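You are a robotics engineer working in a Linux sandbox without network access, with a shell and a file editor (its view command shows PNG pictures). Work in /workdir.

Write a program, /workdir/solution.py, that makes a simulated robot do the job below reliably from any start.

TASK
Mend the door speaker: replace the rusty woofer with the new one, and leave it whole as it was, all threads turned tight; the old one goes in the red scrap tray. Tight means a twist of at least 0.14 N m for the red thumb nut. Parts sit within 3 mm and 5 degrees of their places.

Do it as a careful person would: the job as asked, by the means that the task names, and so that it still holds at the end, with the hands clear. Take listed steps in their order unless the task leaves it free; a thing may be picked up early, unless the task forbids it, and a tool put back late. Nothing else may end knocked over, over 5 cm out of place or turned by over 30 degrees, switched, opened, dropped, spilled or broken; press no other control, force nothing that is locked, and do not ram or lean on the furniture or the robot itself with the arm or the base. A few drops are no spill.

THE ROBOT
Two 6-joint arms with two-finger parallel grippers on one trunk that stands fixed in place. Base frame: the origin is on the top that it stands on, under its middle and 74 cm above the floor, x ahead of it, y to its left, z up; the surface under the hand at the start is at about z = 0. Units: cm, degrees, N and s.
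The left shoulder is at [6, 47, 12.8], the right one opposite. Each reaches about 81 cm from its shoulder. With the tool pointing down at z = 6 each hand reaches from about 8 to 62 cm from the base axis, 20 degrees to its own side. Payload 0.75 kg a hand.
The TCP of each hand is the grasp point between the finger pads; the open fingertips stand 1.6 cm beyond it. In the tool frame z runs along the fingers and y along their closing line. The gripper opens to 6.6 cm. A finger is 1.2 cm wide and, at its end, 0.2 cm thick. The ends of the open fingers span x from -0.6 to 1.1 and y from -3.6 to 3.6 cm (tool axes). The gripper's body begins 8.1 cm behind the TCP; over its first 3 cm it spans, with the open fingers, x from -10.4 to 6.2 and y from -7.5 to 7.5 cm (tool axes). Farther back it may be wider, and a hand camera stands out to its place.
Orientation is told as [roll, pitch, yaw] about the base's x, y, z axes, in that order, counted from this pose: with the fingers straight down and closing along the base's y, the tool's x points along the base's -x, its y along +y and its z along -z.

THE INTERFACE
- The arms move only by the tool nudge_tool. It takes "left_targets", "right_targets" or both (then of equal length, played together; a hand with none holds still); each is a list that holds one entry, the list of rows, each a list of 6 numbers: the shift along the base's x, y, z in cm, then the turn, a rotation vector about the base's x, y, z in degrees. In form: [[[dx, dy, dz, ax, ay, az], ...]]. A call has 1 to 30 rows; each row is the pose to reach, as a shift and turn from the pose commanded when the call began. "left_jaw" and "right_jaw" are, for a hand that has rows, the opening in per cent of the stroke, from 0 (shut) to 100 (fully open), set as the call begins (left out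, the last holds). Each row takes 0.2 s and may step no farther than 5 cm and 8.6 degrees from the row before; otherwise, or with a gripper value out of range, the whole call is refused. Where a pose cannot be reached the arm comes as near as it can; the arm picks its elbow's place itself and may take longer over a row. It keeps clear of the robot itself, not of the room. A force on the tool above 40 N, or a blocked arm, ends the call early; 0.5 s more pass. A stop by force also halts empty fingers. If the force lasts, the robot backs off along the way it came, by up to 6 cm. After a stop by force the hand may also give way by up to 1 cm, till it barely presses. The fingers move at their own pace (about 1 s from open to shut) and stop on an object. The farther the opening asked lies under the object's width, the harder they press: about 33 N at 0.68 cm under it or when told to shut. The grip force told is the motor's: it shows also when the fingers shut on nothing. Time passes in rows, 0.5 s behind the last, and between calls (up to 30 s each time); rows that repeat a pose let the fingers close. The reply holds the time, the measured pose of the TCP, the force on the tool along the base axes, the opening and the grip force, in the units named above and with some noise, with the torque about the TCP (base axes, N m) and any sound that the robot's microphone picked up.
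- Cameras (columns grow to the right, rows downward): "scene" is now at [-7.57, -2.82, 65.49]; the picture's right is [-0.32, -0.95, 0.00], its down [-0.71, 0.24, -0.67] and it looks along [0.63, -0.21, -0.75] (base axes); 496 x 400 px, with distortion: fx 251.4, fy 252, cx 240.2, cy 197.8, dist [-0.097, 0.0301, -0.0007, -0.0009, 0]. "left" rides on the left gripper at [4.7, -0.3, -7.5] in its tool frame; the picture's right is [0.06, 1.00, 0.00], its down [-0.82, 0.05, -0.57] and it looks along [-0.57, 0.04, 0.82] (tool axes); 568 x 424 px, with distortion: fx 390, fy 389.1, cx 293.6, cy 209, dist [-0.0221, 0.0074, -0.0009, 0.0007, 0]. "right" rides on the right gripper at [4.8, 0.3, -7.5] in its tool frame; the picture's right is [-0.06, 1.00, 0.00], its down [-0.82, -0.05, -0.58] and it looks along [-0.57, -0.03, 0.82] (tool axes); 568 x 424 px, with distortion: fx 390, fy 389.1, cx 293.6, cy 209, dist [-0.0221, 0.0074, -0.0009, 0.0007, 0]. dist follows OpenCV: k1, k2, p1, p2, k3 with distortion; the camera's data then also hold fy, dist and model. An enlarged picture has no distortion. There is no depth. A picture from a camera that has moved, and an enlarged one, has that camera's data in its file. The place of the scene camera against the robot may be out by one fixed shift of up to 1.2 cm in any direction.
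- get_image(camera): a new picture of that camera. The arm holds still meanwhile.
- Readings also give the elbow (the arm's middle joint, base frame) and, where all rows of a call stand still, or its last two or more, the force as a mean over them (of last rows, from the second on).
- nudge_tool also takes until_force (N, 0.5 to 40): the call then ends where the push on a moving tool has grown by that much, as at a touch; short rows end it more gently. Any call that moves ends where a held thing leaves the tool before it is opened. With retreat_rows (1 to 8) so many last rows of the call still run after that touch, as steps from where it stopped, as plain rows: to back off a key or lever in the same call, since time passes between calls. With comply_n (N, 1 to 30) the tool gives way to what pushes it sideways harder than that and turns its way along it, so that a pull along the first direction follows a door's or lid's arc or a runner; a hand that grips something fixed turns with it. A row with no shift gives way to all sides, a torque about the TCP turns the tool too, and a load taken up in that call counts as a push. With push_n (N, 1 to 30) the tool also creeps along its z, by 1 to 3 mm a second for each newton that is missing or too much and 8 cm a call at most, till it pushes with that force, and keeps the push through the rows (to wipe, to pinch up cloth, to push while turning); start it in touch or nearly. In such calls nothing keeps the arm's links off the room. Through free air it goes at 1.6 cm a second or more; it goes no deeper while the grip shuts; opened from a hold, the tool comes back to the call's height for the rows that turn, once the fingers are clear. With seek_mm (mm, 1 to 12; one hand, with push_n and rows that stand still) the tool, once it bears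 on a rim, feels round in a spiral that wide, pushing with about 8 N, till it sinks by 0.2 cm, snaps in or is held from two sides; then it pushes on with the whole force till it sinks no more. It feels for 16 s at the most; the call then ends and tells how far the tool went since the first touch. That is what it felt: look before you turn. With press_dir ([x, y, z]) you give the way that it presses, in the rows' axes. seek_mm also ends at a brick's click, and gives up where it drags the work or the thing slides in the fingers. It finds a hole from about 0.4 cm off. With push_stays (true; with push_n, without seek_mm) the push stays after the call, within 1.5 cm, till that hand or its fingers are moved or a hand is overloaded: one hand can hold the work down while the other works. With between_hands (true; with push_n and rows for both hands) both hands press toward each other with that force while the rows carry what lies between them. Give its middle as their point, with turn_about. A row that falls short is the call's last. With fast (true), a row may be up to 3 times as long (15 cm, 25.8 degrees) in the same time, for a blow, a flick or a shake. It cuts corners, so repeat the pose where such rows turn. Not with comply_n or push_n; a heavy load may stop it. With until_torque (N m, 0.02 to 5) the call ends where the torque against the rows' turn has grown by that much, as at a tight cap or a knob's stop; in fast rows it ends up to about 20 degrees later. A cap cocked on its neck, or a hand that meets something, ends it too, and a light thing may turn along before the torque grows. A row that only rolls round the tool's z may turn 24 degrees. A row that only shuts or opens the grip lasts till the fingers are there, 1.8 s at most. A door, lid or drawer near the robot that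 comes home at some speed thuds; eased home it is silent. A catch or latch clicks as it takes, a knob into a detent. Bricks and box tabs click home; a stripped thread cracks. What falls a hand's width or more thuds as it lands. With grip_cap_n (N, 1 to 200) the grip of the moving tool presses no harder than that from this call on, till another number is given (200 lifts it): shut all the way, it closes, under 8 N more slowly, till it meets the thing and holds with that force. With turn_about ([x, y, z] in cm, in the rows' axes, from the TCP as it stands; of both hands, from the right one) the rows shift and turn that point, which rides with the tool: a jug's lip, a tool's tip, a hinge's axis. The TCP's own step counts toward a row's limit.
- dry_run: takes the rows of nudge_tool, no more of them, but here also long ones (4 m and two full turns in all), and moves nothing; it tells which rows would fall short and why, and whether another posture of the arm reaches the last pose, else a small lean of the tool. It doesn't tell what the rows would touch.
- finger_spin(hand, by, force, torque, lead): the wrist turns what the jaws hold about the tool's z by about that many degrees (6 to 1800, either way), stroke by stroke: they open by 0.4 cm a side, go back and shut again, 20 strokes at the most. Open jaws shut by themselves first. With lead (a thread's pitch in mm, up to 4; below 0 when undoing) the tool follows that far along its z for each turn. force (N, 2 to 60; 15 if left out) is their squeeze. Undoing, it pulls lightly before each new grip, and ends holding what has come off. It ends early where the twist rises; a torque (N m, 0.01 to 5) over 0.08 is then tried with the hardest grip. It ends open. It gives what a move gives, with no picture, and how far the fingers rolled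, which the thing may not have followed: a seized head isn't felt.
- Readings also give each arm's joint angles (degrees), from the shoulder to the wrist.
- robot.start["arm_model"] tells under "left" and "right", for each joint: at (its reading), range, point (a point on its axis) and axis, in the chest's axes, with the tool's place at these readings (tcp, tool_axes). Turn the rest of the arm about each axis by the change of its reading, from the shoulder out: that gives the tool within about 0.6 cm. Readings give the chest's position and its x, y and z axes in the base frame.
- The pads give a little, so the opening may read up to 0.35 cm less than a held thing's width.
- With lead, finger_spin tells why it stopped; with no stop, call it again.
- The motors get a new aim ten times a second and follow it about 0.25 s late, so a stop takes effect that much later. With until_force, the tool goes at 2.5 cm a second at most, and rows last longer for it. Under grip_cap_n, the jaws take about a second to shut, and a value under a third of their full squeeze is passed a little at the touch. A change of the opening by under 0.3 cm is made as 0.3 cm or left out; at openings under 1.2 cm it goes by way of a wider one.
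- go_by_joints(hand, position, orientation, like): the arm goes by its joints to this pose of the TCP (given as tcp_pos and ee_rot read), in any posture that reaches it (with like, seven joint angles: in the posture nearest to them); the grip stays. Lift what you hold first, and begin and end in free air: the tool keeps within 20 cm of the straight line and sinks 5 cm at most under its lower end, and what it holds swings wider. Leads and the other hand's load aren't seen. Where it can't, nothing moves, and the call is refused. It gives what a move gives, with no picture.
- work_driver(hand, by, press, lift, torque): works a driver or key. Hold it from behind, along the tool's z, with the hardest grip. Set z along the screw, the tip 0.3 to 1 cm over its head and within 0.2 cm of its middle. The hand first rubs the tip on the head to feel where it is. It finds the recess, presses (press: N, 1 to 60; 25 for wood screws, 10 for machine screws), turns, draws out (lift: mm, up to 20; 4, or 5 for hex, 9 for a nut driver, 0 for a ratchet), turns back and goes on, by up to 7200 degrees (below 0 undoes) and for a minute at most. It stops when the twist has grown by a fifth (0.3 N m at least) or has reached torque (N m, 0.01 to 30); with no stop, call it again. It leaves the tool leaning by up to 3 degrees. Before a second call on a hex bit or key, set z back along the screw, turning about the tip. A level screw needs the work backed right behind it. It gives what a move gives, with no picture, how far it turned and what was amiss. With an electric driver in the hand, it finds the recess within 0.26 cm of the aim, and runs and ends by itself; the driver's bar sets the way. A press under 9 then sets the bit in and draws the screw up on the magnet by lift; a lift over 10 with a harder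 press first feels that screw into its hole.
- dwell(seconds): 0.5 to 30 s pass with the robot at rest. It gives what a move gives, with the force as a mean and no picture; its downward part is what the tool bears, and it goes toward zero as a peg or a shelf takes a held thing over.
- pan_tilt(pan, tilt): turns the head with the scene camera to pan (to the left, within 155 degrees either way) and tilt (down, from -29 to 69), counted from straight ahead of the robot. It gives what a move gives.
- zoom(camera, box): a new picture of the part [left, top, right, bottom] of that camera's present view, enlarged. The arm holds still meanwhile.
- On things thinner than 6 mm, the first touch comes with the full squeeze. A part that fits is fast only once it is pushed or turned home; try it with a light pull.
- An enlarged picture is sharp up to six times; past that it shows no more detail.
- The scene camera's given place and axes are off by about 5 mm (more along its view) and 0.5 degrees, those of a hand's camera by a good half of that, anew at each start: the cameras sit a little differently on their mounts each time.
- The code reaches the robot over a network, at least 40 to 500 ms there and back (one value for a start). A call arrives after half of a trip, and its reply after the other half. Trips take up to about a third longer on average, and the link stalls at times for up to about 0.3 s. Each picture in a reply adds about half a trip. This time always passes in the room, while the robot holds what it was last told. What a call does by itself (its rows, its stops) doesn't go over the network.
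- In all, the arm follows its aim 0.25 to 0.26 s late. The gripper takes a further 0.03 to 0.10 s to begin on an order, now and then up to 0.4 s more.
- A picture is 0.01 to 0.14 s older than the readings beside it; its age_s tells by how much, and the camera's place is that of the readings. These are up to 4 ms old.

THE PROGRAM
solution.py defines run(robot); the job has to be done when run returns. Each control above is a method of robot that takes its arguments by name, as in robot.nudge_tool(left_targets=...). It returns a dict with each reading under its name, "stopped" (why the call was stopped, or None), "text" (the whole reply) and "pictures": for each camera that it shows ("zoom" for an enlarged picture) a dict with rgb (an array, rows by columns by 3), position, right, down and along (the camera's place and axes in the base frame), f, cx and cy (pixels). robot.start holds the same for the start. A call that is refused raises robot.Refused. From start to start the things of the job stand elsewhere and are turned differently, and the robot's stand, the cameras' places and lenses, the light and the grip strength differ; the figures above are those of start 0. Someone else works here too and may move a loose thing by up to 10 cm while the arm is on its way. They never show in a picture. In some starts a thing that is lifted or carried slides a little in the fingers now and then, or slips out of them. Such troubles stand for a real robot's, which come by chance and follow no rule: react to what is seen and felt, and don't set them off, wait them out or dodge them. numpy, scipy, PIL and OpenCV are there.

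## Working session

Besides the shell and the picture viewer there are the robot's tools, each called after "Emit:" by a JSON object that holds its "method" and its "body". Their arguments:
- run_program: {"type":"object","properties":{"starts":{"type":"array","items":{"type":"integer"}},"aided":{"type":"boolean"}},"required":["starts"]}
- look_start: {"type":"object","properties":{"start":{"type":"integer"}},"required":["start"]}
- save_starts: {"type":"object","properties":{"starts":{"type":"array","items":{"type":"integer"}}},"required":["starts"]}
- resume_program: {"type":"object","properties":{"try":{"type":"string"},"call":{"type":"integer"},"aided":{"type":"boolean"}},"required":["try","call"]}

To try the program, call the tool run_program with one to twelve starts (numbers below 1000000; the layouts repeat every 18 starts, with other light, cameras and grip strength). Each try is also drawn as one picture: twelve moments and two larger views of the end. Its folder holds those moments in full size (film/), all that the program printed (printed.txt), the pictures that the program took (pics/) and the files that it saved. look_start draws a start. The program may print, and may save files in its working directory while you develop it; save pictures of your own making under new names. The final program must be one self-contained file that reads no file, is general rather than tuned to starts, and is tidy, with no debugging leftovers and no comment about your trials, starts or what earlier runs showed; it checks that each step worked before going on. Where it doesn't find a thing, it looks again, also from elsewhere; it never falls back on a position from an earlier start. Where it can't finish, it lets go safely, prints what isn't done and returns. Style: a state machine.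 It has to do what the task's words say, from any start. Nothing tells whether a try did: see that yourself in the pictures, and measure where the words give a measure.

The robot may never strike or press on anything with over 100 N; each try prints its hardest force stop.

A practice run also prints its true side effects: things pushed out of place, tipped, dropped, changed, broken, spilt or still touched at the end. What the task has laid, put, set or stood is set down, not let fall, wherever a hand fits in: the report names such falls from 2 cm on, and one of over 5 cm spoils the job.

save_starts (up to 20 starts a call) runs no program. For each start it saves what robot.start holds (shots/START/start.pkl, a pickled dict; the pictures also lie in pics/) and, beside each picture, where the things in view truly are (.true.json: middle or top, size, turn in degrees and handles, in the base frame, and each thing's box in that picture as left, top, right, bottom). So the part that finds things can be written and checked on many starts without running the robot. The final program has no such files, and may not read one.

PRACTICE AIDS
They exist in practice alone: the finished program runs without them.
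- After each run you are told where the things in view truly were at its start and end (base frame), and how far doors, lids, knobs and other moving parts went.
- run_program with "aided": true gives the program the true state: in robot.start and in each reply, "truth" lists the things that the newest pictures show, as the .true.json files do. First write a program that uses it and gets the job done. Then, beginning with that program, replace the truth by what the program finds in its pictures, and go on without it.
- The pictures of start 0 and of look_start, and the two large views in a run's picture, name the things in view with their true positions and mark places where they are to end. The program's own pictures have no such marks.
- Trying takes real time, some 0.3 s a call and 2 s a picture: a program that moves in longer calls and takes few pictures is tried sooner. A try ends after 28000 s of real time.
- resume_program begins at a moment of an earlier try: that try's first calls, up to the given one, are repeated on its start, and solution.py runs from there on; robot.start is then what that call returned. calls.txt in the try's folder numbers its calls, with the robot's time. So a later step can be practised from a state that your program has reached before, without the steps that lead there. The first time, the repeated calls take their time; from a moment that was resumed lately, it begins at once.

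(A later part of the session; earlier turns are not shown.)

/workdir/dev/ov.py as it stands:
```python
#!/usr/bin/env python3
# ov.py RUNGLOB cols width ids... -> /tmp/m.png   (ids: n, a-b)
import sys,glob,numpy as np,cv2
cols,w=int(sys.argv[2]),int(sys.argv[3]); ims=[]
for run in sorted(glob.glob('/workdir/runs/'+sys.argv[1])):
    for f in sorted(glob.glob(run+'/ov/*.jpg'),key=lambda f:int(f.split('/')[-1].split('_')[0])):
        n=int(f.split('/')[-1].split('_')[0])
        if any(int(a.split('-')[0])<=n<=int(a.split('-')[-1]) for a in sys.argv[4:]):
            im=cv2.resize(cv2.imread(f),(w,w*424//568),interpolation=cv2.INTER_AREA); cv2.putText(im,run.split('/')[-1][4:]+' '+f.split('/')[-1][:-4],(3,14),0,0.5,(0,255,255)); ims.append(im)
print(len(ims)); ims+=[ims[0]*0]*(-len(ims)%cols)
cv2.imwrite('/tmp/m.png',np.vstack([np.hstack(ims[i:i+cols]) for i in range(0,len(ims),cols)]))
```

Emit:
{"method": "run_program", "body": {"starts": [0,1,7], "aided": true}}

```text
start 0: the program ran to its end; ended at 79 s after 63 calls; force stops 0; side effects: sp pod is still touched; sp cover is still touched; picture: runs/012_start0/film.png
truly, at the start (base frame, cm): new woofer middle [35.9, 11.7, 3.6], turned -9.0 degrees; grey splash cover middle [33.8, -14.8, 8.1], turned -90.0 degrees; scrap top [37.8, -39.1, 1.6], turned -90.0 degrees; green work shorts middle [33.2, 33.1, 3.4], its own corners (two of the hem, then the upper outer ends) [[32.2, 28.5, 0.1], [45.1, 29.4, 0.1], [45.0, 39.8, 0.5], [30.2, 42.4, 0.2]], the middle of its top edge [40.8, 35.1, 0.1], 18% lying open; red scrap tray middle [37.8, -39.1, 2.6], turned -90.0 degrees; speaker baffle middle [33.8, -14.8, 3.5], turned -90.0 degrees; green work board middle [35.8, -14.8, 0.6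], turned -90.0 degrees
truly, at the end (base frame, cm): new woofer middle [35.9, 11.7, 3.6], turned -9.0 degrees; grey splash cover middle [33.8, -15.1, 13.1], turned -90.0 degrees; rusty woofer middle [33.6, -15.2, 6.7], turned -91.0 degrees; scrap top [37.8, -39.1, 1.6], turned -90.0 degrees; speaker baffle middle [33.6, -15.2, 3.5], turned -91.0 degrees; green work board middle [35.8, -14.8, 0.6], turned -90.0 degrees; speaker leaflet middle [63.2, -11.2, 13.3], turned -90.0 degrees; red scrap tray middle [37.8, -39.1, 2.6], turned -90.0 degrees; green work shorts middle [33.2, 33.1, 3.4], its own corners (two of the hem, then the upper outer ends) [[32.2, 28.5, 0.1], [45.1, 29.4, 0.1], [45.0, 39.8, 0.5], [30.2, 42.4, 0.2]], the middle of its top edge [40.8, 35.1, 0.1], 18% lying open

start 1: the program ran to its end; ended at 91 s after 67 calls; force stops 0; side effects: sp pod is still touched; sp cover is still touched; picture: runs/012_start1/film.png
truly, at the start (base frame, cm): new woofer middle [32.2, 9.3, 3.6], turned -44.0 degrees; grey splash cover middle [28.8, -14.8, 8.1], turned -90.0 degrees; scrap top [32.8, -39.1, 1.6], turned -90.0 degrees; speaker baffle middle [28.8, -14.8, 3.5], turned -90.0 degrees; green work board middle [30.8, -14.8, 0.6], turned -90.0 degrees; speaker leaflet middle [57.2, -8.3, 13.3], turned -89.0 degrees; red scrap tray middle [32.8, -39.1, 2.6], turned -90.0 degrees; green work shorts middle [28.2, 33.1, 3.4], its own corners (two of the hem, then the upper outer ends) [[27.2, 28.5, 0.1], [40.1, 29.4, 0.1], [40.0, 39.8, 0.5], [25.2, 42.4, 0.2]], the middle of its top edge [35.8, 35.1, 0.1], 18% lying open
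truly, at the end (base frame, cm): new woofer middle [32.2, 9.3, 3.6], turned -44.0 degrees; grey splash cover middle [28.9, -14.7, 12.9], turned -91.0 degrees; rusty woofer middle [28.7, -15.1, 6.7], turned -91.0 degrees; scrap top [32.8, -39.1, 1.6], turned -90.0 degrees; speaker baffle middle [28.7, -15.1, 3.5], turned -91.0 degrees; green work board middle [30.8, -14.8, 0.6], turned -90.0 degrees; speaker leaflet middle [57.2, -8.3, 13.3], turned -89.0 degrees; red scrap tray middle [32.8, -39.1, 2.6], turned -90.0 degrees; green work shorts middle [28.2, 33.1, 3.4], its own corners (two of the hem, then the upper outer ends) [[27.2, 28.5, 0.1], [40.1, 29.4, 0.1], [40.0, 39.8, 0.5], [25.2, 42.4, 0.2]], the middle of its top edge [35.8, 35.1, 0.1], 18% lying open

start 7: the program ran to its end; ended at 101 s after 66 calls; force stops 0; side effects: sp pod is still touched; sp cover is still touched; picture: runs/012_start7/film.png
truly, at the start (base frame, cm): new woofer middle [36.5, 17.8, 3.6], turned 114.0 degrees; grey splash cover middle [33.8, -9.8, 8.1], turned -90.0 degrees; scrap top [37.8, -34.1, 1.6], turned -90.0 degrees; speaker baffle middle [33.8, -9.8, 3.5], turned -90.0 degrees; green work board middle [35.8, -9.8, 0.6], turned -90.0 degrees; red scrap tray middle [37.8, -34.1, 2.6], turned -90.0 degrees; speaker leaflet middle [61.9, -7.2, 13.3], turned -91.0 degrees; green work shorts middle [33.2, 38.1, 3.4], its own corners (two of the hem, then the upper outer ends) [[32.2, 33.5, 0.1], [45.1, 34.4, 0.1], [45.0, 44.9, 0.5], [30.2, 47.4, 0.2]], the middle of its top edge [40.8, 40.1, 0.1], 18% lying open
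truly, at the end (base frame, cm): new woofer middle [36.5, 17.8, 3.6], turned 114.0 degrees; grey splash cover middle [33.8, -9.9, 12.7], turned -90.0 degrees; rusty woofer middle [33.7, -10.0, 6.7], turned -91.0 degrees; scrap top [37.8, -34.1, 1.6], turned -90.0 degrees; speaker baffle middle [33.7, -10.0, 3.5], turned -91.0 degrees; green work board middle [35.8, -9.8, 0.6], turned -90.0 degrees; speaker leaflet middle [61.9, -7.2, 13.3], turned -91.0 degrees; red scrap tray middle [37.8, -34.1, 2.6], turned -90.0 degrees; green work shorts middle [33.2, 38.1, 3.4], its own corners (two of the hem, then the upper outer ends) [[32.2, 33.5, 0.1], [45.1, 34.4, 0.1], [45.0, 44.9, 0.5], [30.2, 47.4, 0.2]], the middle of its top edge [40.8, 40.1, 0.1], 18% lying open
```

```bash
cd /workdir; for s in 0 1 7; do grep -E 'see|===|real|Trace|Error|LEFT|UP|TRUTH|push_n' runs/012_start$s/out.txt | grep -v 'scene' | sed -e 's/ d\[[^]]*\]//g' -e "s/('w woofer'[^)]*)//; s/('rap tray'[^)]*)//" | cut -c1-220; done; dev/ov.py '012_start7' 4 380 14-56
```

```text
=== survey call 0 t 0.0 offsets [0. 0. 0. 0. 0. 0.] [0. 0. 0. 0. 0. 0.]
=== calibrate call 9 t 4.4 offsets [0. 0. 0. 0. 0. 0.] [0. 0. 0. 0. 0. 0.]
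   see 11 left left hand: ok 161/168 -> left joints [0. 0. 0. 0. 0. 0.]
   see 13 left left hand: ok 135/168 -> left joints [0. 0. 0. 0. 0. 0.]
   see 15 left baffle: ok 560/567 ->  [ 34.17 -15.66   1.2   -0.01  -0.03 -89.99]
   see 15 left board: ok 186/187 ->  [ 36.22 -15.52  -0.    -0.    -0.02  90.04]
   see 15 left new woofer: ok 147/154 ->  [ 36.28  10.91   1.2    0.     0.01 170.54]
   see 17 left baffle: ok 491/507 ->  [ 33.97 -15.33   1.2   -0.01  -0.03 -89.91]
   see 17 left board: ok 86/86 ->  [ 36.02 -15.25  -0.    -0.    -0.01  90.12]
   see 17 left new woofer: ok 27/27 ->  [ 36.04  11.18   1.2    0.01   0.01 170.71]
   see 19 right right hand: ok 153/168 -> right joints [0. 0. 0. 0. 0. 0.]
   see 21 right right hand: ok 148/168 -> right joints [0. 0. 0. 0. 0. 0.]
   see 23 right baffle: ok 454/464 ->  [ 33.82 -15.32   1.2   -0.01  -0.04 -90.02]
   see 23 right board: ok 119/145 ->  [ 35.85 -15.23  -0.    -0.    -0.02  89.99]
   see 23 right new woofer: NO 0/0 ->  [ 35.97  11.19   1.2    0.01   0.01 170.57]
   see 25 right baffle: ok 448/494 ->  [ 33.66 -15.3    1.2   -0.01  -0.04 -90.31]
   see 25 right board: ok 97/97 ->  [ 35.68 -15.24  -0.    -0.    -0.02  89.65]
   see 25 right new woofer: ok 226/244 ->  [ 35.93  11.19   1.2    0.     0.01 170.26]
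   see 27 right baffle: ok 237/242 ->  [ 33.58 -15.22   1.2   -0.01  -0.04 -90.59]
   see 27 right board: ok 73/74 ->  [ 35.61 -15.18  -0.    -0.    -0.02  89.41]
   see 27 right new woofer: NO 0/0 ->  [ 35.98  11.25   1.2    0.     0.01 170.06]
=== uncover call 27 t 44.3 offsets [-2.26 -0.4  -0.05  2.86  2.74  4.52] [-0.6   0.4  -0.92  2.06  0.57 -3.78]
   see 30 left baffle: ok 182/186 ->  [ 33.55 -15.2    1.2   -0.01  -0.04 -90.5 ]
   see 34 right baffle: ok 86/106 87/105 ->  [ 33.54 -15.2    1.2   -0.01  -0.04 -90.51]
 37 t65.5 nudge_ l {'rows': 13, 'to': [0.0, 0.0, 0.0, 0.0, 0.0, 0.0], 'push_n': 20, 'push_stays': True, 'press_dir': [0, 0, -1]} p [34.79, -4.46, 5.54] [-2.3, 32.3, 91.2] F [-0.6, 13.2, 22.4] Tz -0.1 w 0.0 23.7 
   see 38 right baffle: ok 59/90 78/90 ->  [ 33.6  -15.38   1.2   -0.01  -0.04 -90.98]
=== pull call 39 t 67.3 offsets [-2.16 -0.33 -0.14  2.83  2.8   4.55] [-0.53  0.08 -0.32  2.06  0.34 -3.63]
LEFT [ 0.26 -1.17 -0.2   2.72  3.14 -0.21] RIGHT [-1.01  0.09  7.52  0.56 -0.32  0.14]
TRUTH before [, ('sh cover', [33.8, -14.9, 8.1], -90.0, 0), ('r baffle', [33.8, -14.9, 3.5], -90.0, 0), , (' leaflet', [63.2, -11.2, 13.3], -90.0, 0)]
UP 0.021217991863828445 [ -4.3  -5.5 -12.9]
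TRUTH 0 [, ('sh cover', [33.8, -15.0, 8.1], -90.0, 0), ('r baffle', [33.8, -15.0, 3.5], -90.0, 0), , (' leaflet', [63.2, -11.2, 13.3], -90.0, 0)]
UP 0.573446624411492 [-2.2 -3.6 -8.1]
TRUTH 1 [, ('sh cover', [33.6, -15.2, 8.6], -91.0, 0), ('r baffle', [33.6, -15.2, 3.5], -91.0, 0), , (' leaflet', [63.2, -11.2, 13.3], -90.0, 0)]
UP 1.359776317654033 [-1.3 -1.2 -7.8]
TRUTH 2 [, ('sh cover', [33.7, -15.2, 9.4], -91.0, 1), ('r baffle', [33.6, -15.2, 3.5], -91.0, 0), , (' leaflet', [63.2, -11.2, 13.3], -90.0, 0)]
UP 2.1680912756508235 [-0.7  0.6 -8.1]
TRUTH 3 [, ('sh cover', [33.6, -15.2, 10.2], -91.0, 1), ('y woofer', [33.6, -15.2, 6.7], -91.0, 0), ('r baffle', [33.6, -15.2, 3.5], -91.0, 0), , (' leaflet', [63.2, -11.2, 13.3], -90.0, 0)]
UP 3.2203142924612216 [-0.5  0.9 -8.3]
TRUTH 4 [, ('sh cover', [33.7, -15.1, 11.3], -90.0, 1), ('y woofer', [33.6, -15.2, 6.7], -91.0, 0), ('r baffle', [33.6, -15.2, 3.5], -91.0, 0), (' leaflet', [63.2, -11.2, 13.3], -90.0, 0), ]
UP 3.991598440912611 [ 0.   0.4 -8.1]
TRUTH 5 [, ('sh cover', [33.7, -15.1, 12.0], -90.0, 1), ('y woofer', [33.6, -15.2, 6.7], -91.0, 0), ('r baffle', [33.6, -15.2, 3.5], -91.0, 0), (' leaflet', [63.2, -11.2, 13.3], -90.0, 0), ]
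UP 4.952577345140369 [ 0.2  1.9 -7. ]
TRUTH 6 [, ('sh cover', [33.7, -15.1, 13.0], -90.0, 1), ('y woofer', [33.6, -15.2, 6.7], -91.0, 0), ('r baffle', [33.6, -15.2, 3.5], -91.0, 0), (' leaflet', [63.2, -11.2, 13.3], -90.0, 0), ]
LEFT [ 0.77 -0.78  0.11  2.73  4.13 -0.14]
=== end call 63 t 79.3 offsets [-2.16 -0.33 -0.14  2.83  2.8   4.55] [-0.53  0.08 -0.32  2.06  0.34 -3.63]
real 93.21300196647644 cpu 13.702186123
=== survey call 0 t 0.0 offsets [0. 0. 0. 0. 0. 0.] [0. 0. 0. 0. 0. 0.]
=== calibrate call 9 t 6.6 offsets [0. 0. 0. 0. 0. 0.] [0. 0. 0. 0. 0. 0.]
   see 11 left left hand: ok 161/168 -> left joints [0. 0. 0. 0. 0. 0.]
   see 13 left left hand: ok 145/168 -> left joints [0. 0. 0. 0. 0. 0.]
   see 15 left baffle: ok 557/567 ->  [ 28.74 -15.79   1.2   -0.01  -0.01 -90.49]
   see 15 left board: ok 152/167 ->  [ 30.74 -15.79   0.    -0.01   0.    89.54]
   see 15 left new woofer: ok 106/112 ->  [ 32.3    8.27   1.2    0.     0.   135.83]
   see 17 left baffle: ok 496/511 ->  [ 28.68 -15.71   1.2   -0.01  -0.02 -90.53]
   see 17 left board: ok 105/105 ->  [ 30.68 -15.68   0.    -0.01   0.    89.49]
   see 17 left new woofer: ok 24/24 ->  [ 32.28   8.38   1.2    0.01   0.   135.8 ]
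   see 19 right right hand: ok 162/168 -> right joints [0. 0. 0. 0. 0. 0.]
   see 21 right right hand: ok 161/168 -> right joints [0. 0. 0. 0. 0. 0.]
   see 23 right baffle: ok 505/514 ->  [ 28.79 -15.62   1.2   -0.01  -0.01 -90.48]
   see 23 right board: ok 116/124 ->  [ 30.77 -15.6    0.    -0.01   0.    89.53]
   see 23 right new woofer: NO 0/0 ->  [ 32.36   8.46   1.2    0.01  -0.   135.84]
   see 25 right baffle: ok 470/496 ->  [ 28.99 -15.48   1.2   -0.02  -0.01 -90.35]
   see 25 right board: ok 111/112 ->  [ 30.99 -15.47   0.    -0.01   0.    89.69]
   see 25 right new woofer: ok 281/295 ->  [ 32.51   8.6    1.2    0.01  -0.   136.  ]
   see 27 right baffle: ok 279/289 ->  [ 29.16 -15.36   1.2   -0.01  -0.01 -90.26]
   see 27 right board: ok 74/74 ->  [ 31.14 -15.34   0.    -0.    -0.    89.74]
   see 27 right new woofer: NO 0/0 ->  [ 32.64   8.72   1.2    0.01  -0.   136.05]
=== uncover call 27 t 49.0 offsets [ 0.01 -0.18  0.42 -1.47 -0.89  1.72] [-0.13  0.35 -0.8   2.43 -2.4   0.83]
   see 30 left baffle: ok 173/173 ->  [ 29.14 -15.31   1.2   -0.02  -0.01 -90.26]
   see 36 right baffle: ok 94/112 95/112 ->  [ 29.16 -15.31   1.2   -0.02  -0.01 -90.24]
 44 t77.8 nudge_ l {'rows': 13, 'to': [0.0, 0.0, 0.0, 0.0, 0.0, 0.0], 'push_n': 20, 'push_stays': True, 'press_dir': [0, 0, -1]} p [30.0, -3.84, 5.2] [-2.4, 29.8, 87.0] F [0.6, 12.4, 22.3] Tz -0.07 w 0.0 25.8 
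   see 45 right baffle: ok 81/94 81/94 ->  [ 29.16 -15.3    1.2   -0.02  -0.01 -90.25]
=== pull call 46 t 79.6 offsets [ 0.08 -0.11  0.34 -1.51 -0.87  1.8 ] [-0.15 -0.03 -0.06  2.32 -2.73  0.74]
LEFT [ 0.45 -1.27 -0.11  2.08  2.84 -0.24] RIGHT [-1.14  0.08  7.75  0.18  0.26 -0.22]
TRUTH before [, ('sh cover', [28.8, -14.9, 8.1], -90.0, 0), ('r baffle', [28.8, -14.9, 3.5], -90.0, 0), (' leaflet', [57.2, -8.3, 13.3], -89.0, 0), ]
UP 0.3361083030282259 [-3.4 -3.8 -9.1]
TRUTH 0 [, ('sh cover', [28.7, -15.1, 8.4], -91.0, 0), ('r baffle', [28.7, -15.1, 3.5], -91.0, 0), (' leaflet', [57.2, -8.3, 13.3], -89.0, 0), ]
UP 1.2659118235017157 [-2.6 -3.8 -7.1]
TRUTH 1 [, ('sh cover', [28.9, -15.0, 9.3], -91.0, 0), ('r baffle', [28.7, -15.1, 3.5], -91.0, 0), (' leaflet', [57.2, -8.3, 13.3], -89.0, 0), ]
UP 2.1844010891399215 [-2.1 -2.3 -7. ]
TRUTH 2 [, ('sh cover', [28.9, -14.9, 10.3], -91.0, 1), ('y woofer', [28.7, -15.1, 6.7], -91.0, 0), ('r baffle', [28.7, -15.1, 3.5], -91.0, 0), (' leaflet', [57.2, -8.3, 13.3], -89.0, 0), ]
UP 2.893241910396025 [ 0.4 -0.6 -7.8]
TRUTH 3 [, ('sh cover', [28.9, -14.9, 11.0], -91.0, 1), ('y woofer', [28.7, -15.1, 6.7], -91.0, 0), ('r baffle', [28.7, -15.1, 3.5], -91.0, 0), (' leaflet', [57.2, -8.3, 13.3], -89.0, 0), ]
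UP 3.88181906165946 [ 0.1 -1.  -8. ]
TRUTH 4 [, ('sh cover', [28.8, -14.9, 12.0], -91.0, 1), ('y woofer', [28.7, -15.1, 6.7], -91.0, 0), ('r baffle', [28.7, -15.1, 3.5], -91.0, 0), (' leaflet', [57.2, -8.3, 13.3], -89.0, 0), ]
UP 4.761863125204137 [-0.8 -1.3 -8. ]
TRUTH 5 [, ('sh cover', [28.9, -14.8, 12.8], -91.0, 1), ('y woofer', [28.7, -15.1, 6.7], -91.0, 0), ('r baffle', [28.7, -15.1, 3.5], -91.0, 0), (' leaflet', [57.2, -8.3, 13.3], -89.0, 0), ]
LEFT [ 0.79 -0.98  0.1   1.98  3.61 -0.3 ]
=== end call 67 t 90.8 offsets [ 0.08 -0.11  0.34 -1.51 -0.87  1.8 ] [-0.15 -0.03 -0.06  2.32 -2.73  0.74]
real 104.29837703704834 cpu 13.56834423
=== survey call 0 t 0.0 offsets [0. 0. 0. 0. 0. 0.] [0. 0. 0. 0. 0. 0.]
=== calibrate call 9 t 7.5 offsets [0. 0. 0. 0. 0. 0.] [0. 0. 0. 0. 0. 0.]
   see 11 left left hand: ok 165/168 -> left joints [0. 0. 0. 0. 0. 0.]
   see 13 left left hand: ok 160/168 -> left joints [0. 0. 0. 0. 0. 0.]
   see 15 left baffle: ok 562/567 ->  [ 34.   -10.38   1.21  -0.01  -0.   -89.33]
   see 15 left board: ok 179/180 ->  [ 36.09 -10.15  -0.01   0.01  -0.02  90.71]
   see 15 left new woofer: ok 74/81 ->  [ 36.4   17.25   1.19  -0.     0.02 114.14]
   see 17 left baffle: ok 482/513 ->  [ 34.   -10.33   1.2   -0.01  -0.   -89.44]
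   see 17 left board: ok 91/91 ->  [ 36.05 -10.1   -0.01   0.01  -0.02  90.59]
   see 17 left new woofer: NO 0/0 ->  [ 36.45  17.32   1.19   0.     0.01 114.03]
   see 19 right right hand: ok 168/168 -> right joints [0. 0. 0. 0. 0. 0.]
   see 21 right right hand: ok 155/164 -> right joints [0. 0. 0. 0. 0. 0.]
   see 23 right baffle: ok 493/513 ->  [ 33.94 -10.33   1.2   -0.01  -0.   -89.5 ]
   see 23 right board: ok 96/121 ->  [ 36.   -10.09  -0.01   0.01  -0.02  90.52]
   see 23 right new woofer: NO 0/0 ->  [ 36.43  17.33   1.19   0.     0.01 113.97]
   see 25 right baffle: ok 422/474 ->  [ 33.87 -10.31   1.2   -0.01  -0.01 -89.66]
   see 25 right board: ok 99/100 ->  [ 35.9  -10.11  -0.     0.    -0.02  90.31]
   see 25 right new woofer: ok 264/296 ->  [ 36.42  17.34   1.19  -0.     0.02 113.76]
   see 27 right baffle: ok 302/318 ->  [ 33.8  -10.24   1.2   -0.01  -0.01 -89.87]
   see 27 right board: ok 112/115 ->  [ 35.84 -10.08  -0.     0.    -0.02  90.13]
   see 27 right new woofer: NO 0/0 ->  [ 36.46  17.39   1.19  -0.     0.02 113.58]
=== uncover call 27 t 52.8 offsets [-0.39 -0.37  0.12 -1.43  1.05  0.67] [-0.25  0.08 -0.34  2.35 -0.38 -2.5 ]
   see 30 left baffle: ok 179/182 ->  [ 33.79 -10.21   1.2   -0.01  -0.01 -89.94]
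   see 35 right baffle: ok 95/105 ->  [ 33.76 -10.21   1.2   -0.01  -0.01 -89.99]
 43 t83.4 nudge_ l {'rows': 13, 'to': [0.0, 0.0, 0.0, 0.0, 0.0, 0.0], 'push_n': 20, 'push_stays': True, 'press_dir': [0, 0, -1]} p [34.87, 0.8, 5.46] [-1.8, 31.2, 91.3] F [1.4, 12.1, 24.6] Tz -0.11 w 0.0 23.3 
   see 44 right baffle: ok 73/90 78/90 ->  [ 33.77 -10.2    1.2   -0.01  -0.02 -90.  ]
=== pull call 45 t 85.6 offsets [-0.27 -0.21 -0.08 -1.46  1.14  0.92] [-0.32 -0.01 -0.14  2.27 -0.48 -2.74]
LEFT [ 0.41 -1.3  -0.13  2.36  2.65 -0.36] RIGHT [-0.81  0.14  7.64  0.11 -0.   -0.07]
TRUTH before [, ('sh cover', [33.8, -9.8, 8.1], -90.0, 0), ('r baffle', [33.8, -9.8, 3.5], -90.0, 0), (' leaflet', [61.9, -7.2, 13.3], -91.0, 0), ]
UP 0.015612724151770507 [ -2.6  -4.2 -11.2]
TRUTH 0 [, ('sh cover', [33.7, -10.0, 8.1], -91.0, 0), ('r baffle', [33.7, -10.0, 3.5], -91.0, 0), (' leaflet', [61.9, -7.2, 13.3], -91.0, 0), ]
UP 0.8613284578010667 [-1.1 -3.3 -5.8]
TRUTH 1 [, ('sh cover', [33.7, -10.1, 9.0], -90.0, 1), ('r baffle', [33.7, -10.0, 3.5], -91.0, 0), (' leaflet', [61.9, -7.2, 13.3], -91.0, 0), ]
UP 1.70464597017647 [-0.6 -0.8 -6.8]
TRUTH 2 [, ('sh cover', [33.8, -10.0, 9.8], -90.0, 1), ('r baffle', [33.7, -10.0, 3.5], -91.0, 0), (' leaflet', [61.9, -7.2, 13.3], -91.0, 0), ]
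UP 2.577829656428035 [-0.3 -0.1 -7.1]
TRUTH 3 [, ('sh cover', [33.8, -10.0, 10.7], -90.0, 1), ('y woofer', [33.7, -10.0, 6.7], -91.0, 0), ('r baffle', [33.7, -10.0, 3.5], -91.0, 0), (' leaflet', [61.9, -7.2, 13.3], -91.0, 0), ]
UP 3.5598356512284823 [ 0.  -0.4 -8.3]
TRUTH 4 [, ('sh cover', [33.8, -9.9, 11.7], -90.0, 1), ('y woofer', [33.7, -10.0, 6.7], -91.0, 0), ('r baffle', [33.7, -10.0, 3.5], -91.0, 0), (' leaflet', [61.9, -7.2, 13.3], -91.0, 0), ]
UP 4.561982586355754 [ 0.1  0.7 -7.9]
TRUTH 5 [, ('sh cover', [33.8, -9.9, 12.6], -90.0, 1), ('y woofer', [33.7, -10.0, 6.7], -91.0, 0), ('r baffle', [33.7, -10.0, 3.5], -91.0, 0), (' leaflet', [61.9, -7.2, 13.3], -91.0, 0), ]
LEFT [ 0.84 -0.84  0.09  2.13  3.25 -0.29]
=== end call 66 t 100.6 offsets [-0.27 -0.21 -0.08 -1.46  1.14  0.92] [-0.32 -0.01 -0.14  2.27 -0.48 -2.74]
real 117.01305866241455 cpu 13.473990728
14
```

View /tmp/m.png

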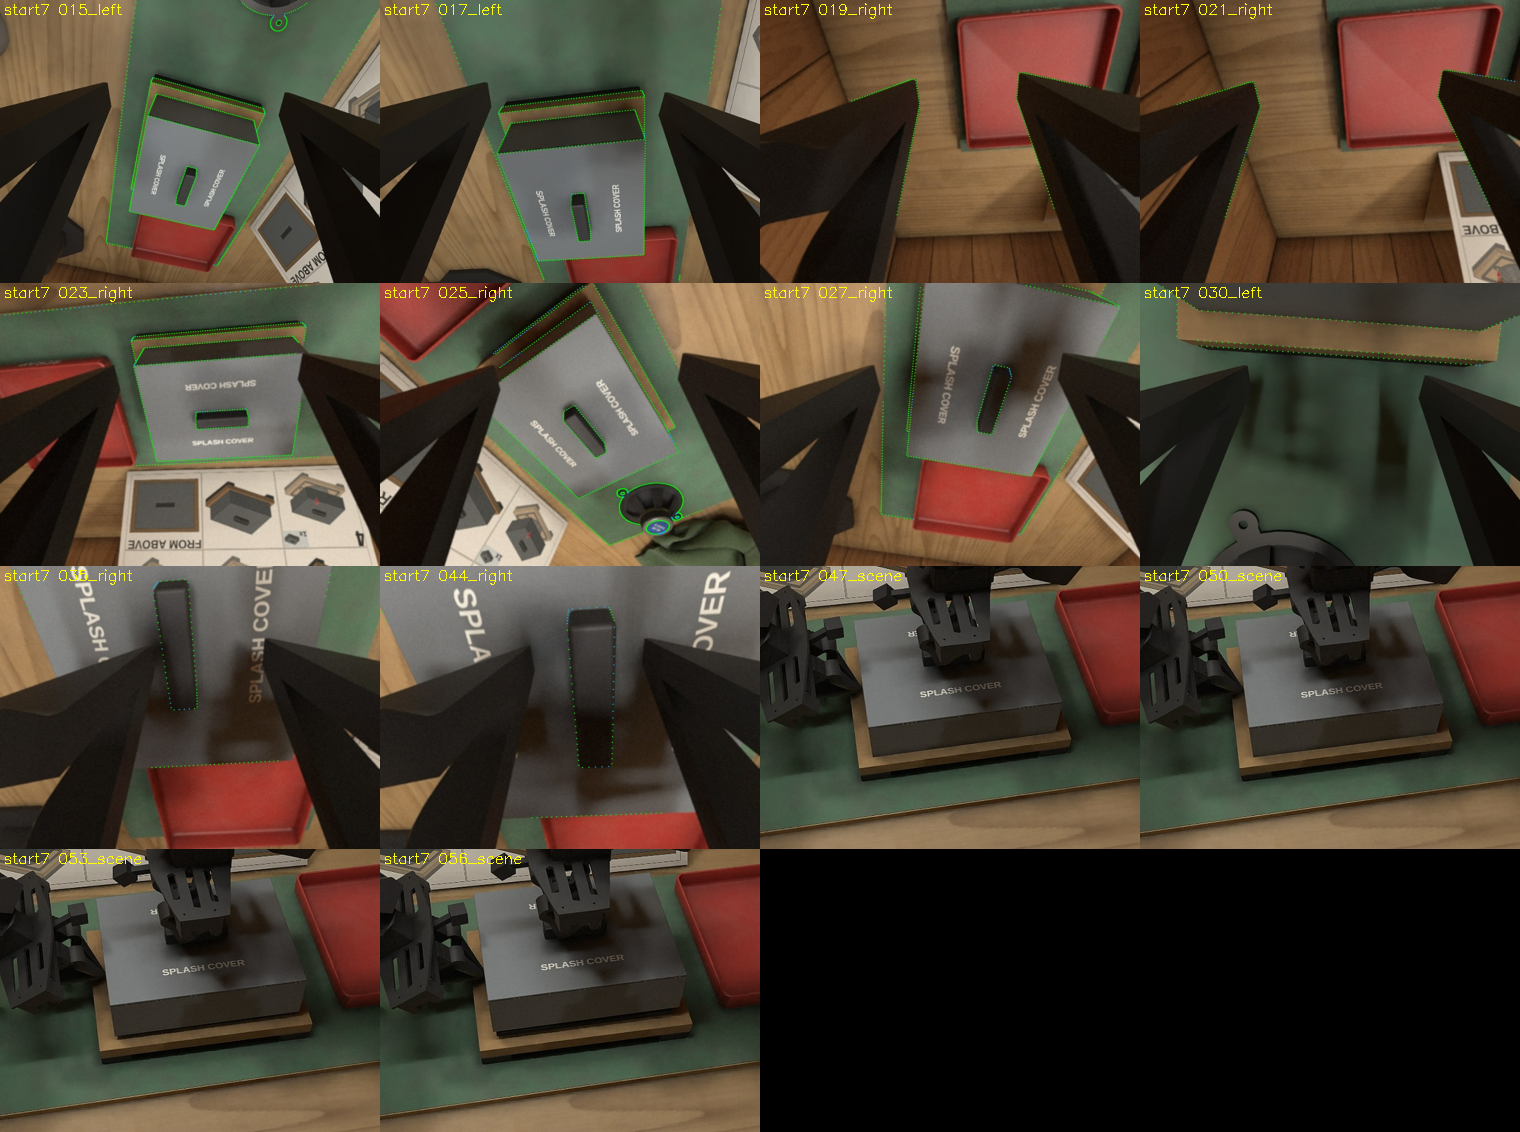

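```bash
cd /workdir; python3 dev/g6.py | grep -E 'off [0-9]|mount' | cut -c1-250; for s in 0 1 7; do grep -E 'see.*(left|right) (baffle|right|left)' runs/012_start$s/out.txt | cut -d'>' -f1 | cut -c1-150; done; grep -E '^ (3[0-9]|4[0-5]) ' runs/012_start1/out.txt | cut -c1-220
```

```text
0 right off 24 rms [0.1  0.1  0.08 0.23 0.37 0.11] th [-1.34  0.22 -1.09  2.8   3.58  4.76  0.69 -0.06  0.07]
0 right off+sag+mount 24 rms [0.09 0.1  0.08 0.19 0.36 0.1 ] th [-1.68  0.76 -0.69  2.76  3.27  4.3   0.36  0.    0.13 -0.3  -0.36  0.16  0.01 -0.08 -0.13 -0.11 -0.23  0.11  0.07]
0 left off 10 rms [0.06 0.05 0.09 0.33 0.15 0.13] th [-0.93 -0.46  0.19  2.37  0.61 -3.6   0.12  0.    0.02]
0 left off+sag+mount 10 rms [0.06 0.04 0.08 0.27 0.16 0.14] th [-1.   -0.3  -0.98  2.34  0.81 -3.64  0.03  0.02  0.   -0.01  0.83 -0.39 -0.41 -0.05  0.01 -0.01  0.    0.09  0.04]
1 right off 23 rms [0.05 0.05 0.05 0.11 0.19 0.04] th [ 0.45  0.25 -0.1  -1.51 -0.82  1.97 -0.26  0.18  0.12]
1 right off+sag+mount 23 rms [0.04 0.03 0.05 0.1  0.18 0.04] th [ 0.8   0.15  0.06 -1.55 -1.03  2.29 -0.13  0.02  0.05  0.11 -0.01 -0.1  -0.22 -0.07  0.06 -0.16 -0.05  0.06  0.02]
1 left off 9 rms [0.11 0.08 0.13 0.41 0.23 0.27] th [-0.58 -0.98  1.21  2.4  -2.93  0.42 -0.47 -0.07  0.07]
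1 left off+sag+mount 9 rms [0.1  0.06 0.12 0.42 0.24 0.25] th [-0.16 -1.57  1.8   2.28 -2.75  0.93 -0.18  0.02 -0.03  0.33 -0.56  1.2  -0.17 -0.03 -0.06 -0.    0.08 -0.03 -0.01]
7 right off 22 rms [0.08 0.06 0.08 0.24 0.24 0.11] th [ 0.03  0.14 -0.69 -1.41  1.58  1.31  0.2   0.2   0.06]
7 right off+sag+mount 22 rms [0.04 0.06 0.08 0.14 0.22 0.1 ] th [ 0.02  0.48 -0.21 -1.49  1.15  1.23  0.06  0.12  0.06 -0.2  -0.26 -0.12  0.16 -0.1  -0.05 -0.2  -0.2   0.22  0.02]
7 left off 10 rms [0.04 0.04 0.1  0.25 0.15 0.1 ] th [-0.76 -0.45  0.4   2.32 -0.47 -3.31 -0.07  0.02  0.12]
7 left off+sag+mount 10 rms [0.05 0.03 0.09 0.24 0.14 0.09] th [-0.71 -0.71 -0.28  2.27 -0.26 -3.21 -0.06  0.04  0.02  0.23  0.49 -0.15 -0.44 -0.03 -0.01 -0.07  0.03 -0.05  0.03]
   see 11 left left hand: ok 161/168 d[-0.16  0.04 -0.31 -0.17 -0.16  0.25] -
   see 13 left left hand: ok 135/168 d[-0.    0.   -0.    0.03 -0.    0.08] -
   see 15 left baffle: ok 560/567 d[-0.19 -0.1  -0.13  0.44 -0.53  0.23] -
   see 17 left baffle: ok 491/507 d[-0.17 -0.07 -0.23  0.28 -0.12 -0.05] -
   see 19 right right hand: ok 153/168 d[ 0.1   0.06  0.34 -0.02  0.13 -0.21] -
   see 21 right right hand: ok 148/168 d[ 0.   -0.    0.01 -0.01  0.02 -0.05] -
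   see 23 right baffle: ok 454/464 d[-0.11  0.07 -0.07  0.62 -0.28  0.07] -
   see 25 right baffle: ok 448/494 d[ 0.2  -0.21  0.01 -0.06 -0.19  0.02] -
   see 27 right baffle: ok 237/242 d[ 0.19  0.25  0.07 -0.01 -0.08  0.02] -
   see 30 left baffle: ok 182/186 d[ 0.15  0.13  0.08  0.19 -0.16 -0.06] -
   see 34 right baffle: ok 86/106 d[ 0.07 -0.    0.02  0.04  0.02 -0.02] 87/105 d[ 0.09 -0.01  0.01  0.03  0.   -0.32] -
   see 38 right baffle: ok 59/90 d[ 0.05  0.05  0.07 -0.07 -0.04 -0.04] 78/90 d[ 0.18  0.06  0.   -0.05  0.06 -0.48] -
   see 11 left left hand: ok 161/168 d[ 0.24 -0.18  0.01  0.11  0.12  0.03] -
   see 13 left left hand: ok 145/168 d[ 0.   -0.    0.01  0.03  0.07 -0.05] -
   see 15 left baffle: ok 557/567 d[-0.11 -0.09 -0.21 -0.11 -0.3   0.17] -
   see 17 left baffle: ok 496/511 d[ 0.05  0.06 -0.06  0.24 -0.14 -0.02] -
   see 19 right right hand: ok 162/168 d[-0.28  0.12  0.52 -0.14 -0.05 -0.08] -
   see 21 right right hand: ok 161/168 d[-0.01  0.    0.02 -0.06 -0.03  0.02] -
   see 23 right baffle: ok 505/514 d[-0.13  0.1   0.13 -0.14  0.07  0.08] -
   see 25 right baffle: ok 470/496 d[-0.17 -0.06 -0.16 -0.24 -0.19 -0.02] -
   see 27 right baffle: ok 279/289 d[-0.09 -0.03  0.19 -0.08  0.07  0.08] -
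   see 30 left baffle: ok 173/173 d[ 0.27  0.01  0.13 -0.25 -0.28  0.03] -
   see 36 right baffle: ok 94/112 d[-0.06 -0.03 -0.04 -0.05  0.01  0.01] 95/112 d[-0.07 -0.02 -0.03 -0.03  0.    0.19] -
   see 45 right baffle: ok 81/94 d[ 0.04  0.02  0.03 -0.06  0.06 -0.01] 81/94 d[ 0.05  0.02  0.02 -0.06  0.05  0.02] -
   see 11 left left hand: ok 165/168 d[-0.09 -0.04 -0.05  0.17  0.   -0.04] -
   see 13 left left hand: ok 160/168 d[ 0.01  0.   -0.01  0.03  0.04 -0.05] -
   see 15 left baffle: ok 562/567 d[ 0.06  0.08 -0.08  0.33 -0.14  0.14] -
   see 17 left baffle: ok 482/513 d[ 0.14 -0.02 -0.04  0.24 -0.07 -0.  ] -
   see 19 right right hand: ok 168/168 d[ 0.5   0.49 -0.42 -0.04 -0.04 -0.42] -
   see 21 right right hand: ok 155/164 d[ 0.    0.01 -0.01 -0.01 -0.02 -0.06] -
   see 23 right baffle: ok 493/513 d[-0.   -0.03 -0.05  0.26 -0.21 -0.06] -
   see 25 right baffle: ok 422/474 d[-0.03 -0.15  0.14 -0.2   0.15 -0.08] -
   see 27 right baffle: ok 302/318 d[ 0.07  0.22  0.05 -0.08  0.06  0.06] -
   see 30 left baffle: ok 179/182 d[ 0.14 -0.1   0.1  -0.29 -0.23  0.03] -
   see 35 right baffle: ok 95/105 d[ 0.08 -0.01  0.05 -0.01 -0.01  0.01] -
   see 44 right baffle: ok 73/90 d[ 0.07  0.02  0.03 -0.01  0.05 -0.04] 78/90 d[ 0.11  0.02  0.01 -0.02  0.03 -0.28] -
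 31 t60.0 nudge_ l {'rows': 8, 'to': [-0.31, -1.77, -1.92, -0.52, 0.33, -0.03], 'left_jaw': 0.0} p [28.54, -2.71, 5.9] [-0.2, 26.7, 87.2] F [-4.2, 9.6, 1.4] Tz -0.07 w 0.0 25.3 
 32 t61.0 nudge_ l {'rows': 2, 'to': [0.29, -0.17, 0.43, -0.97, -0.79, 0.05]} p [28.7, -2.98, 6.02] [-0.9, 27.5, 86.7] F [-0.6, 1.4, 0.8] Tz -0.11 w 0.0 25.9 
 33 t62.1 nudge_ l {'rows': 2, 'to': [0.08, 0.14, 0.15, 0.12, 0.01, 0.13]} p [28.7, -2.98, 6.02] [-0.9, 27.5, 86.7] F [-0.8, -0.9, 0.2] Tz -0.01 w 0.0 25.7 
 34 t63.1 nudge_ l {'rows': 2, 'to': [0.09, 0.13, 0.08, 0.15, 0.02, 0.11]} p [28.82, -2.93, 6.02] [-0.9, 27.4, 86.9] F [1.4, -4.0, 0.9] Tz -0.03 w 0.0 25.7 
 35 t65.2 nudge_ r {'rows': 7, 'to': [1.26, -5.76, -5.78, 2.31, -2.83, -25.83], 'right_jaw': 60.6060606060606} p [28.99, -13.91, 16.46] [-0.6, 0.2, -87.0] F [7.2, 10.2, 3.3] Tz 0.01 w 3.99 0.2 
 37 t67.8 nudge_ r {'rows': 8, 'to': [-0.15, -0.06, -5.73, -2.0, 2.33, -1.93]} p [28.98, -14.18, 11.89] [-1.6, -0.1, -88.7] F [3.3, 4.4, 15.4] Tz 0.16 w 4.03 1.4 
 38 t68.8 nudge_ r {'rows': 2, 'to': [-0.18, 0.16, 1.36, 2.0, -1.18, -0.24]} p [28.94, -14.19, 11.89] [-1.4, 0.5, -89.2] F [7.2, 7.8, 0.7] Tz 0.08 w 3.99 0.0 
 39 t69.8 nudge_ r {'rows': 2, 'to': [-0.13, 0.15, -0.05, -0.48, 0.32, 0.23]} p [28.73, -14.04, 11.91] [-1.3, 0.4, -89.3] F [1.6, 0.8, -2.5] Tz -0.01 w 3.99 0.0 
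 40 t70.9 nudge_ r {'rows': 2, 'to': [-0.01, -0.07, -0.05, -0.39, 0.47, 0.29]} p [28.44, -14.28, 11.95] [-2.1, -0.1, -88.8] F [-3.8, -4.8, -4.0] Tz 0.0 w 3.99 0.1 
 41 t72.0 nudge_ r {'rows': 2, 'to': [0.26, 0.14, 0.03, 0.29, -0.48, -0.26]} p [28.56, -14.23, 12.03] [-1.8, -0.1, -89.1] F [-2.4, -4.7, -3.2] Tz 0.02 w 3.99 0.0 
 42 t73.0 nudge_ r {'rows': 2, 'to': [0.05, 0.1, -0.12, 0.36, 0.02, 0.09]} p [28.65, -14.12, 12.1] [-1.7, 0.2, -89.2] F [-3.9, -4.4, -1.9] Tz 0.0 w 3.99 0.1 
 43 t74.6 nudge_ l {'rows': 5, 'to': [-0.12, -0.71, -1.83, 0.77, 0.62, -0.4]} p [28.79, -3.08, 5.12] [-0.3, 26.7, 87.2] F [-10.1, 23.5, 6.1] Tz 0.08 w 0.0 25.3 
 44 t77.8 nudge_ l {'rows': 13, 'to': [0.0, 0.0, 0.0, 0.0, 0.0, 0.0], 'push_n': 20, 'push_stays': True, 'press_dir': [0, 0, -1]} p [30.0, -3.84, 5.2] [-2.4, 29.8, 87.0] F [0.6, 12.4, 22.3] Tz -0.07 w 0.0 25.8 
```

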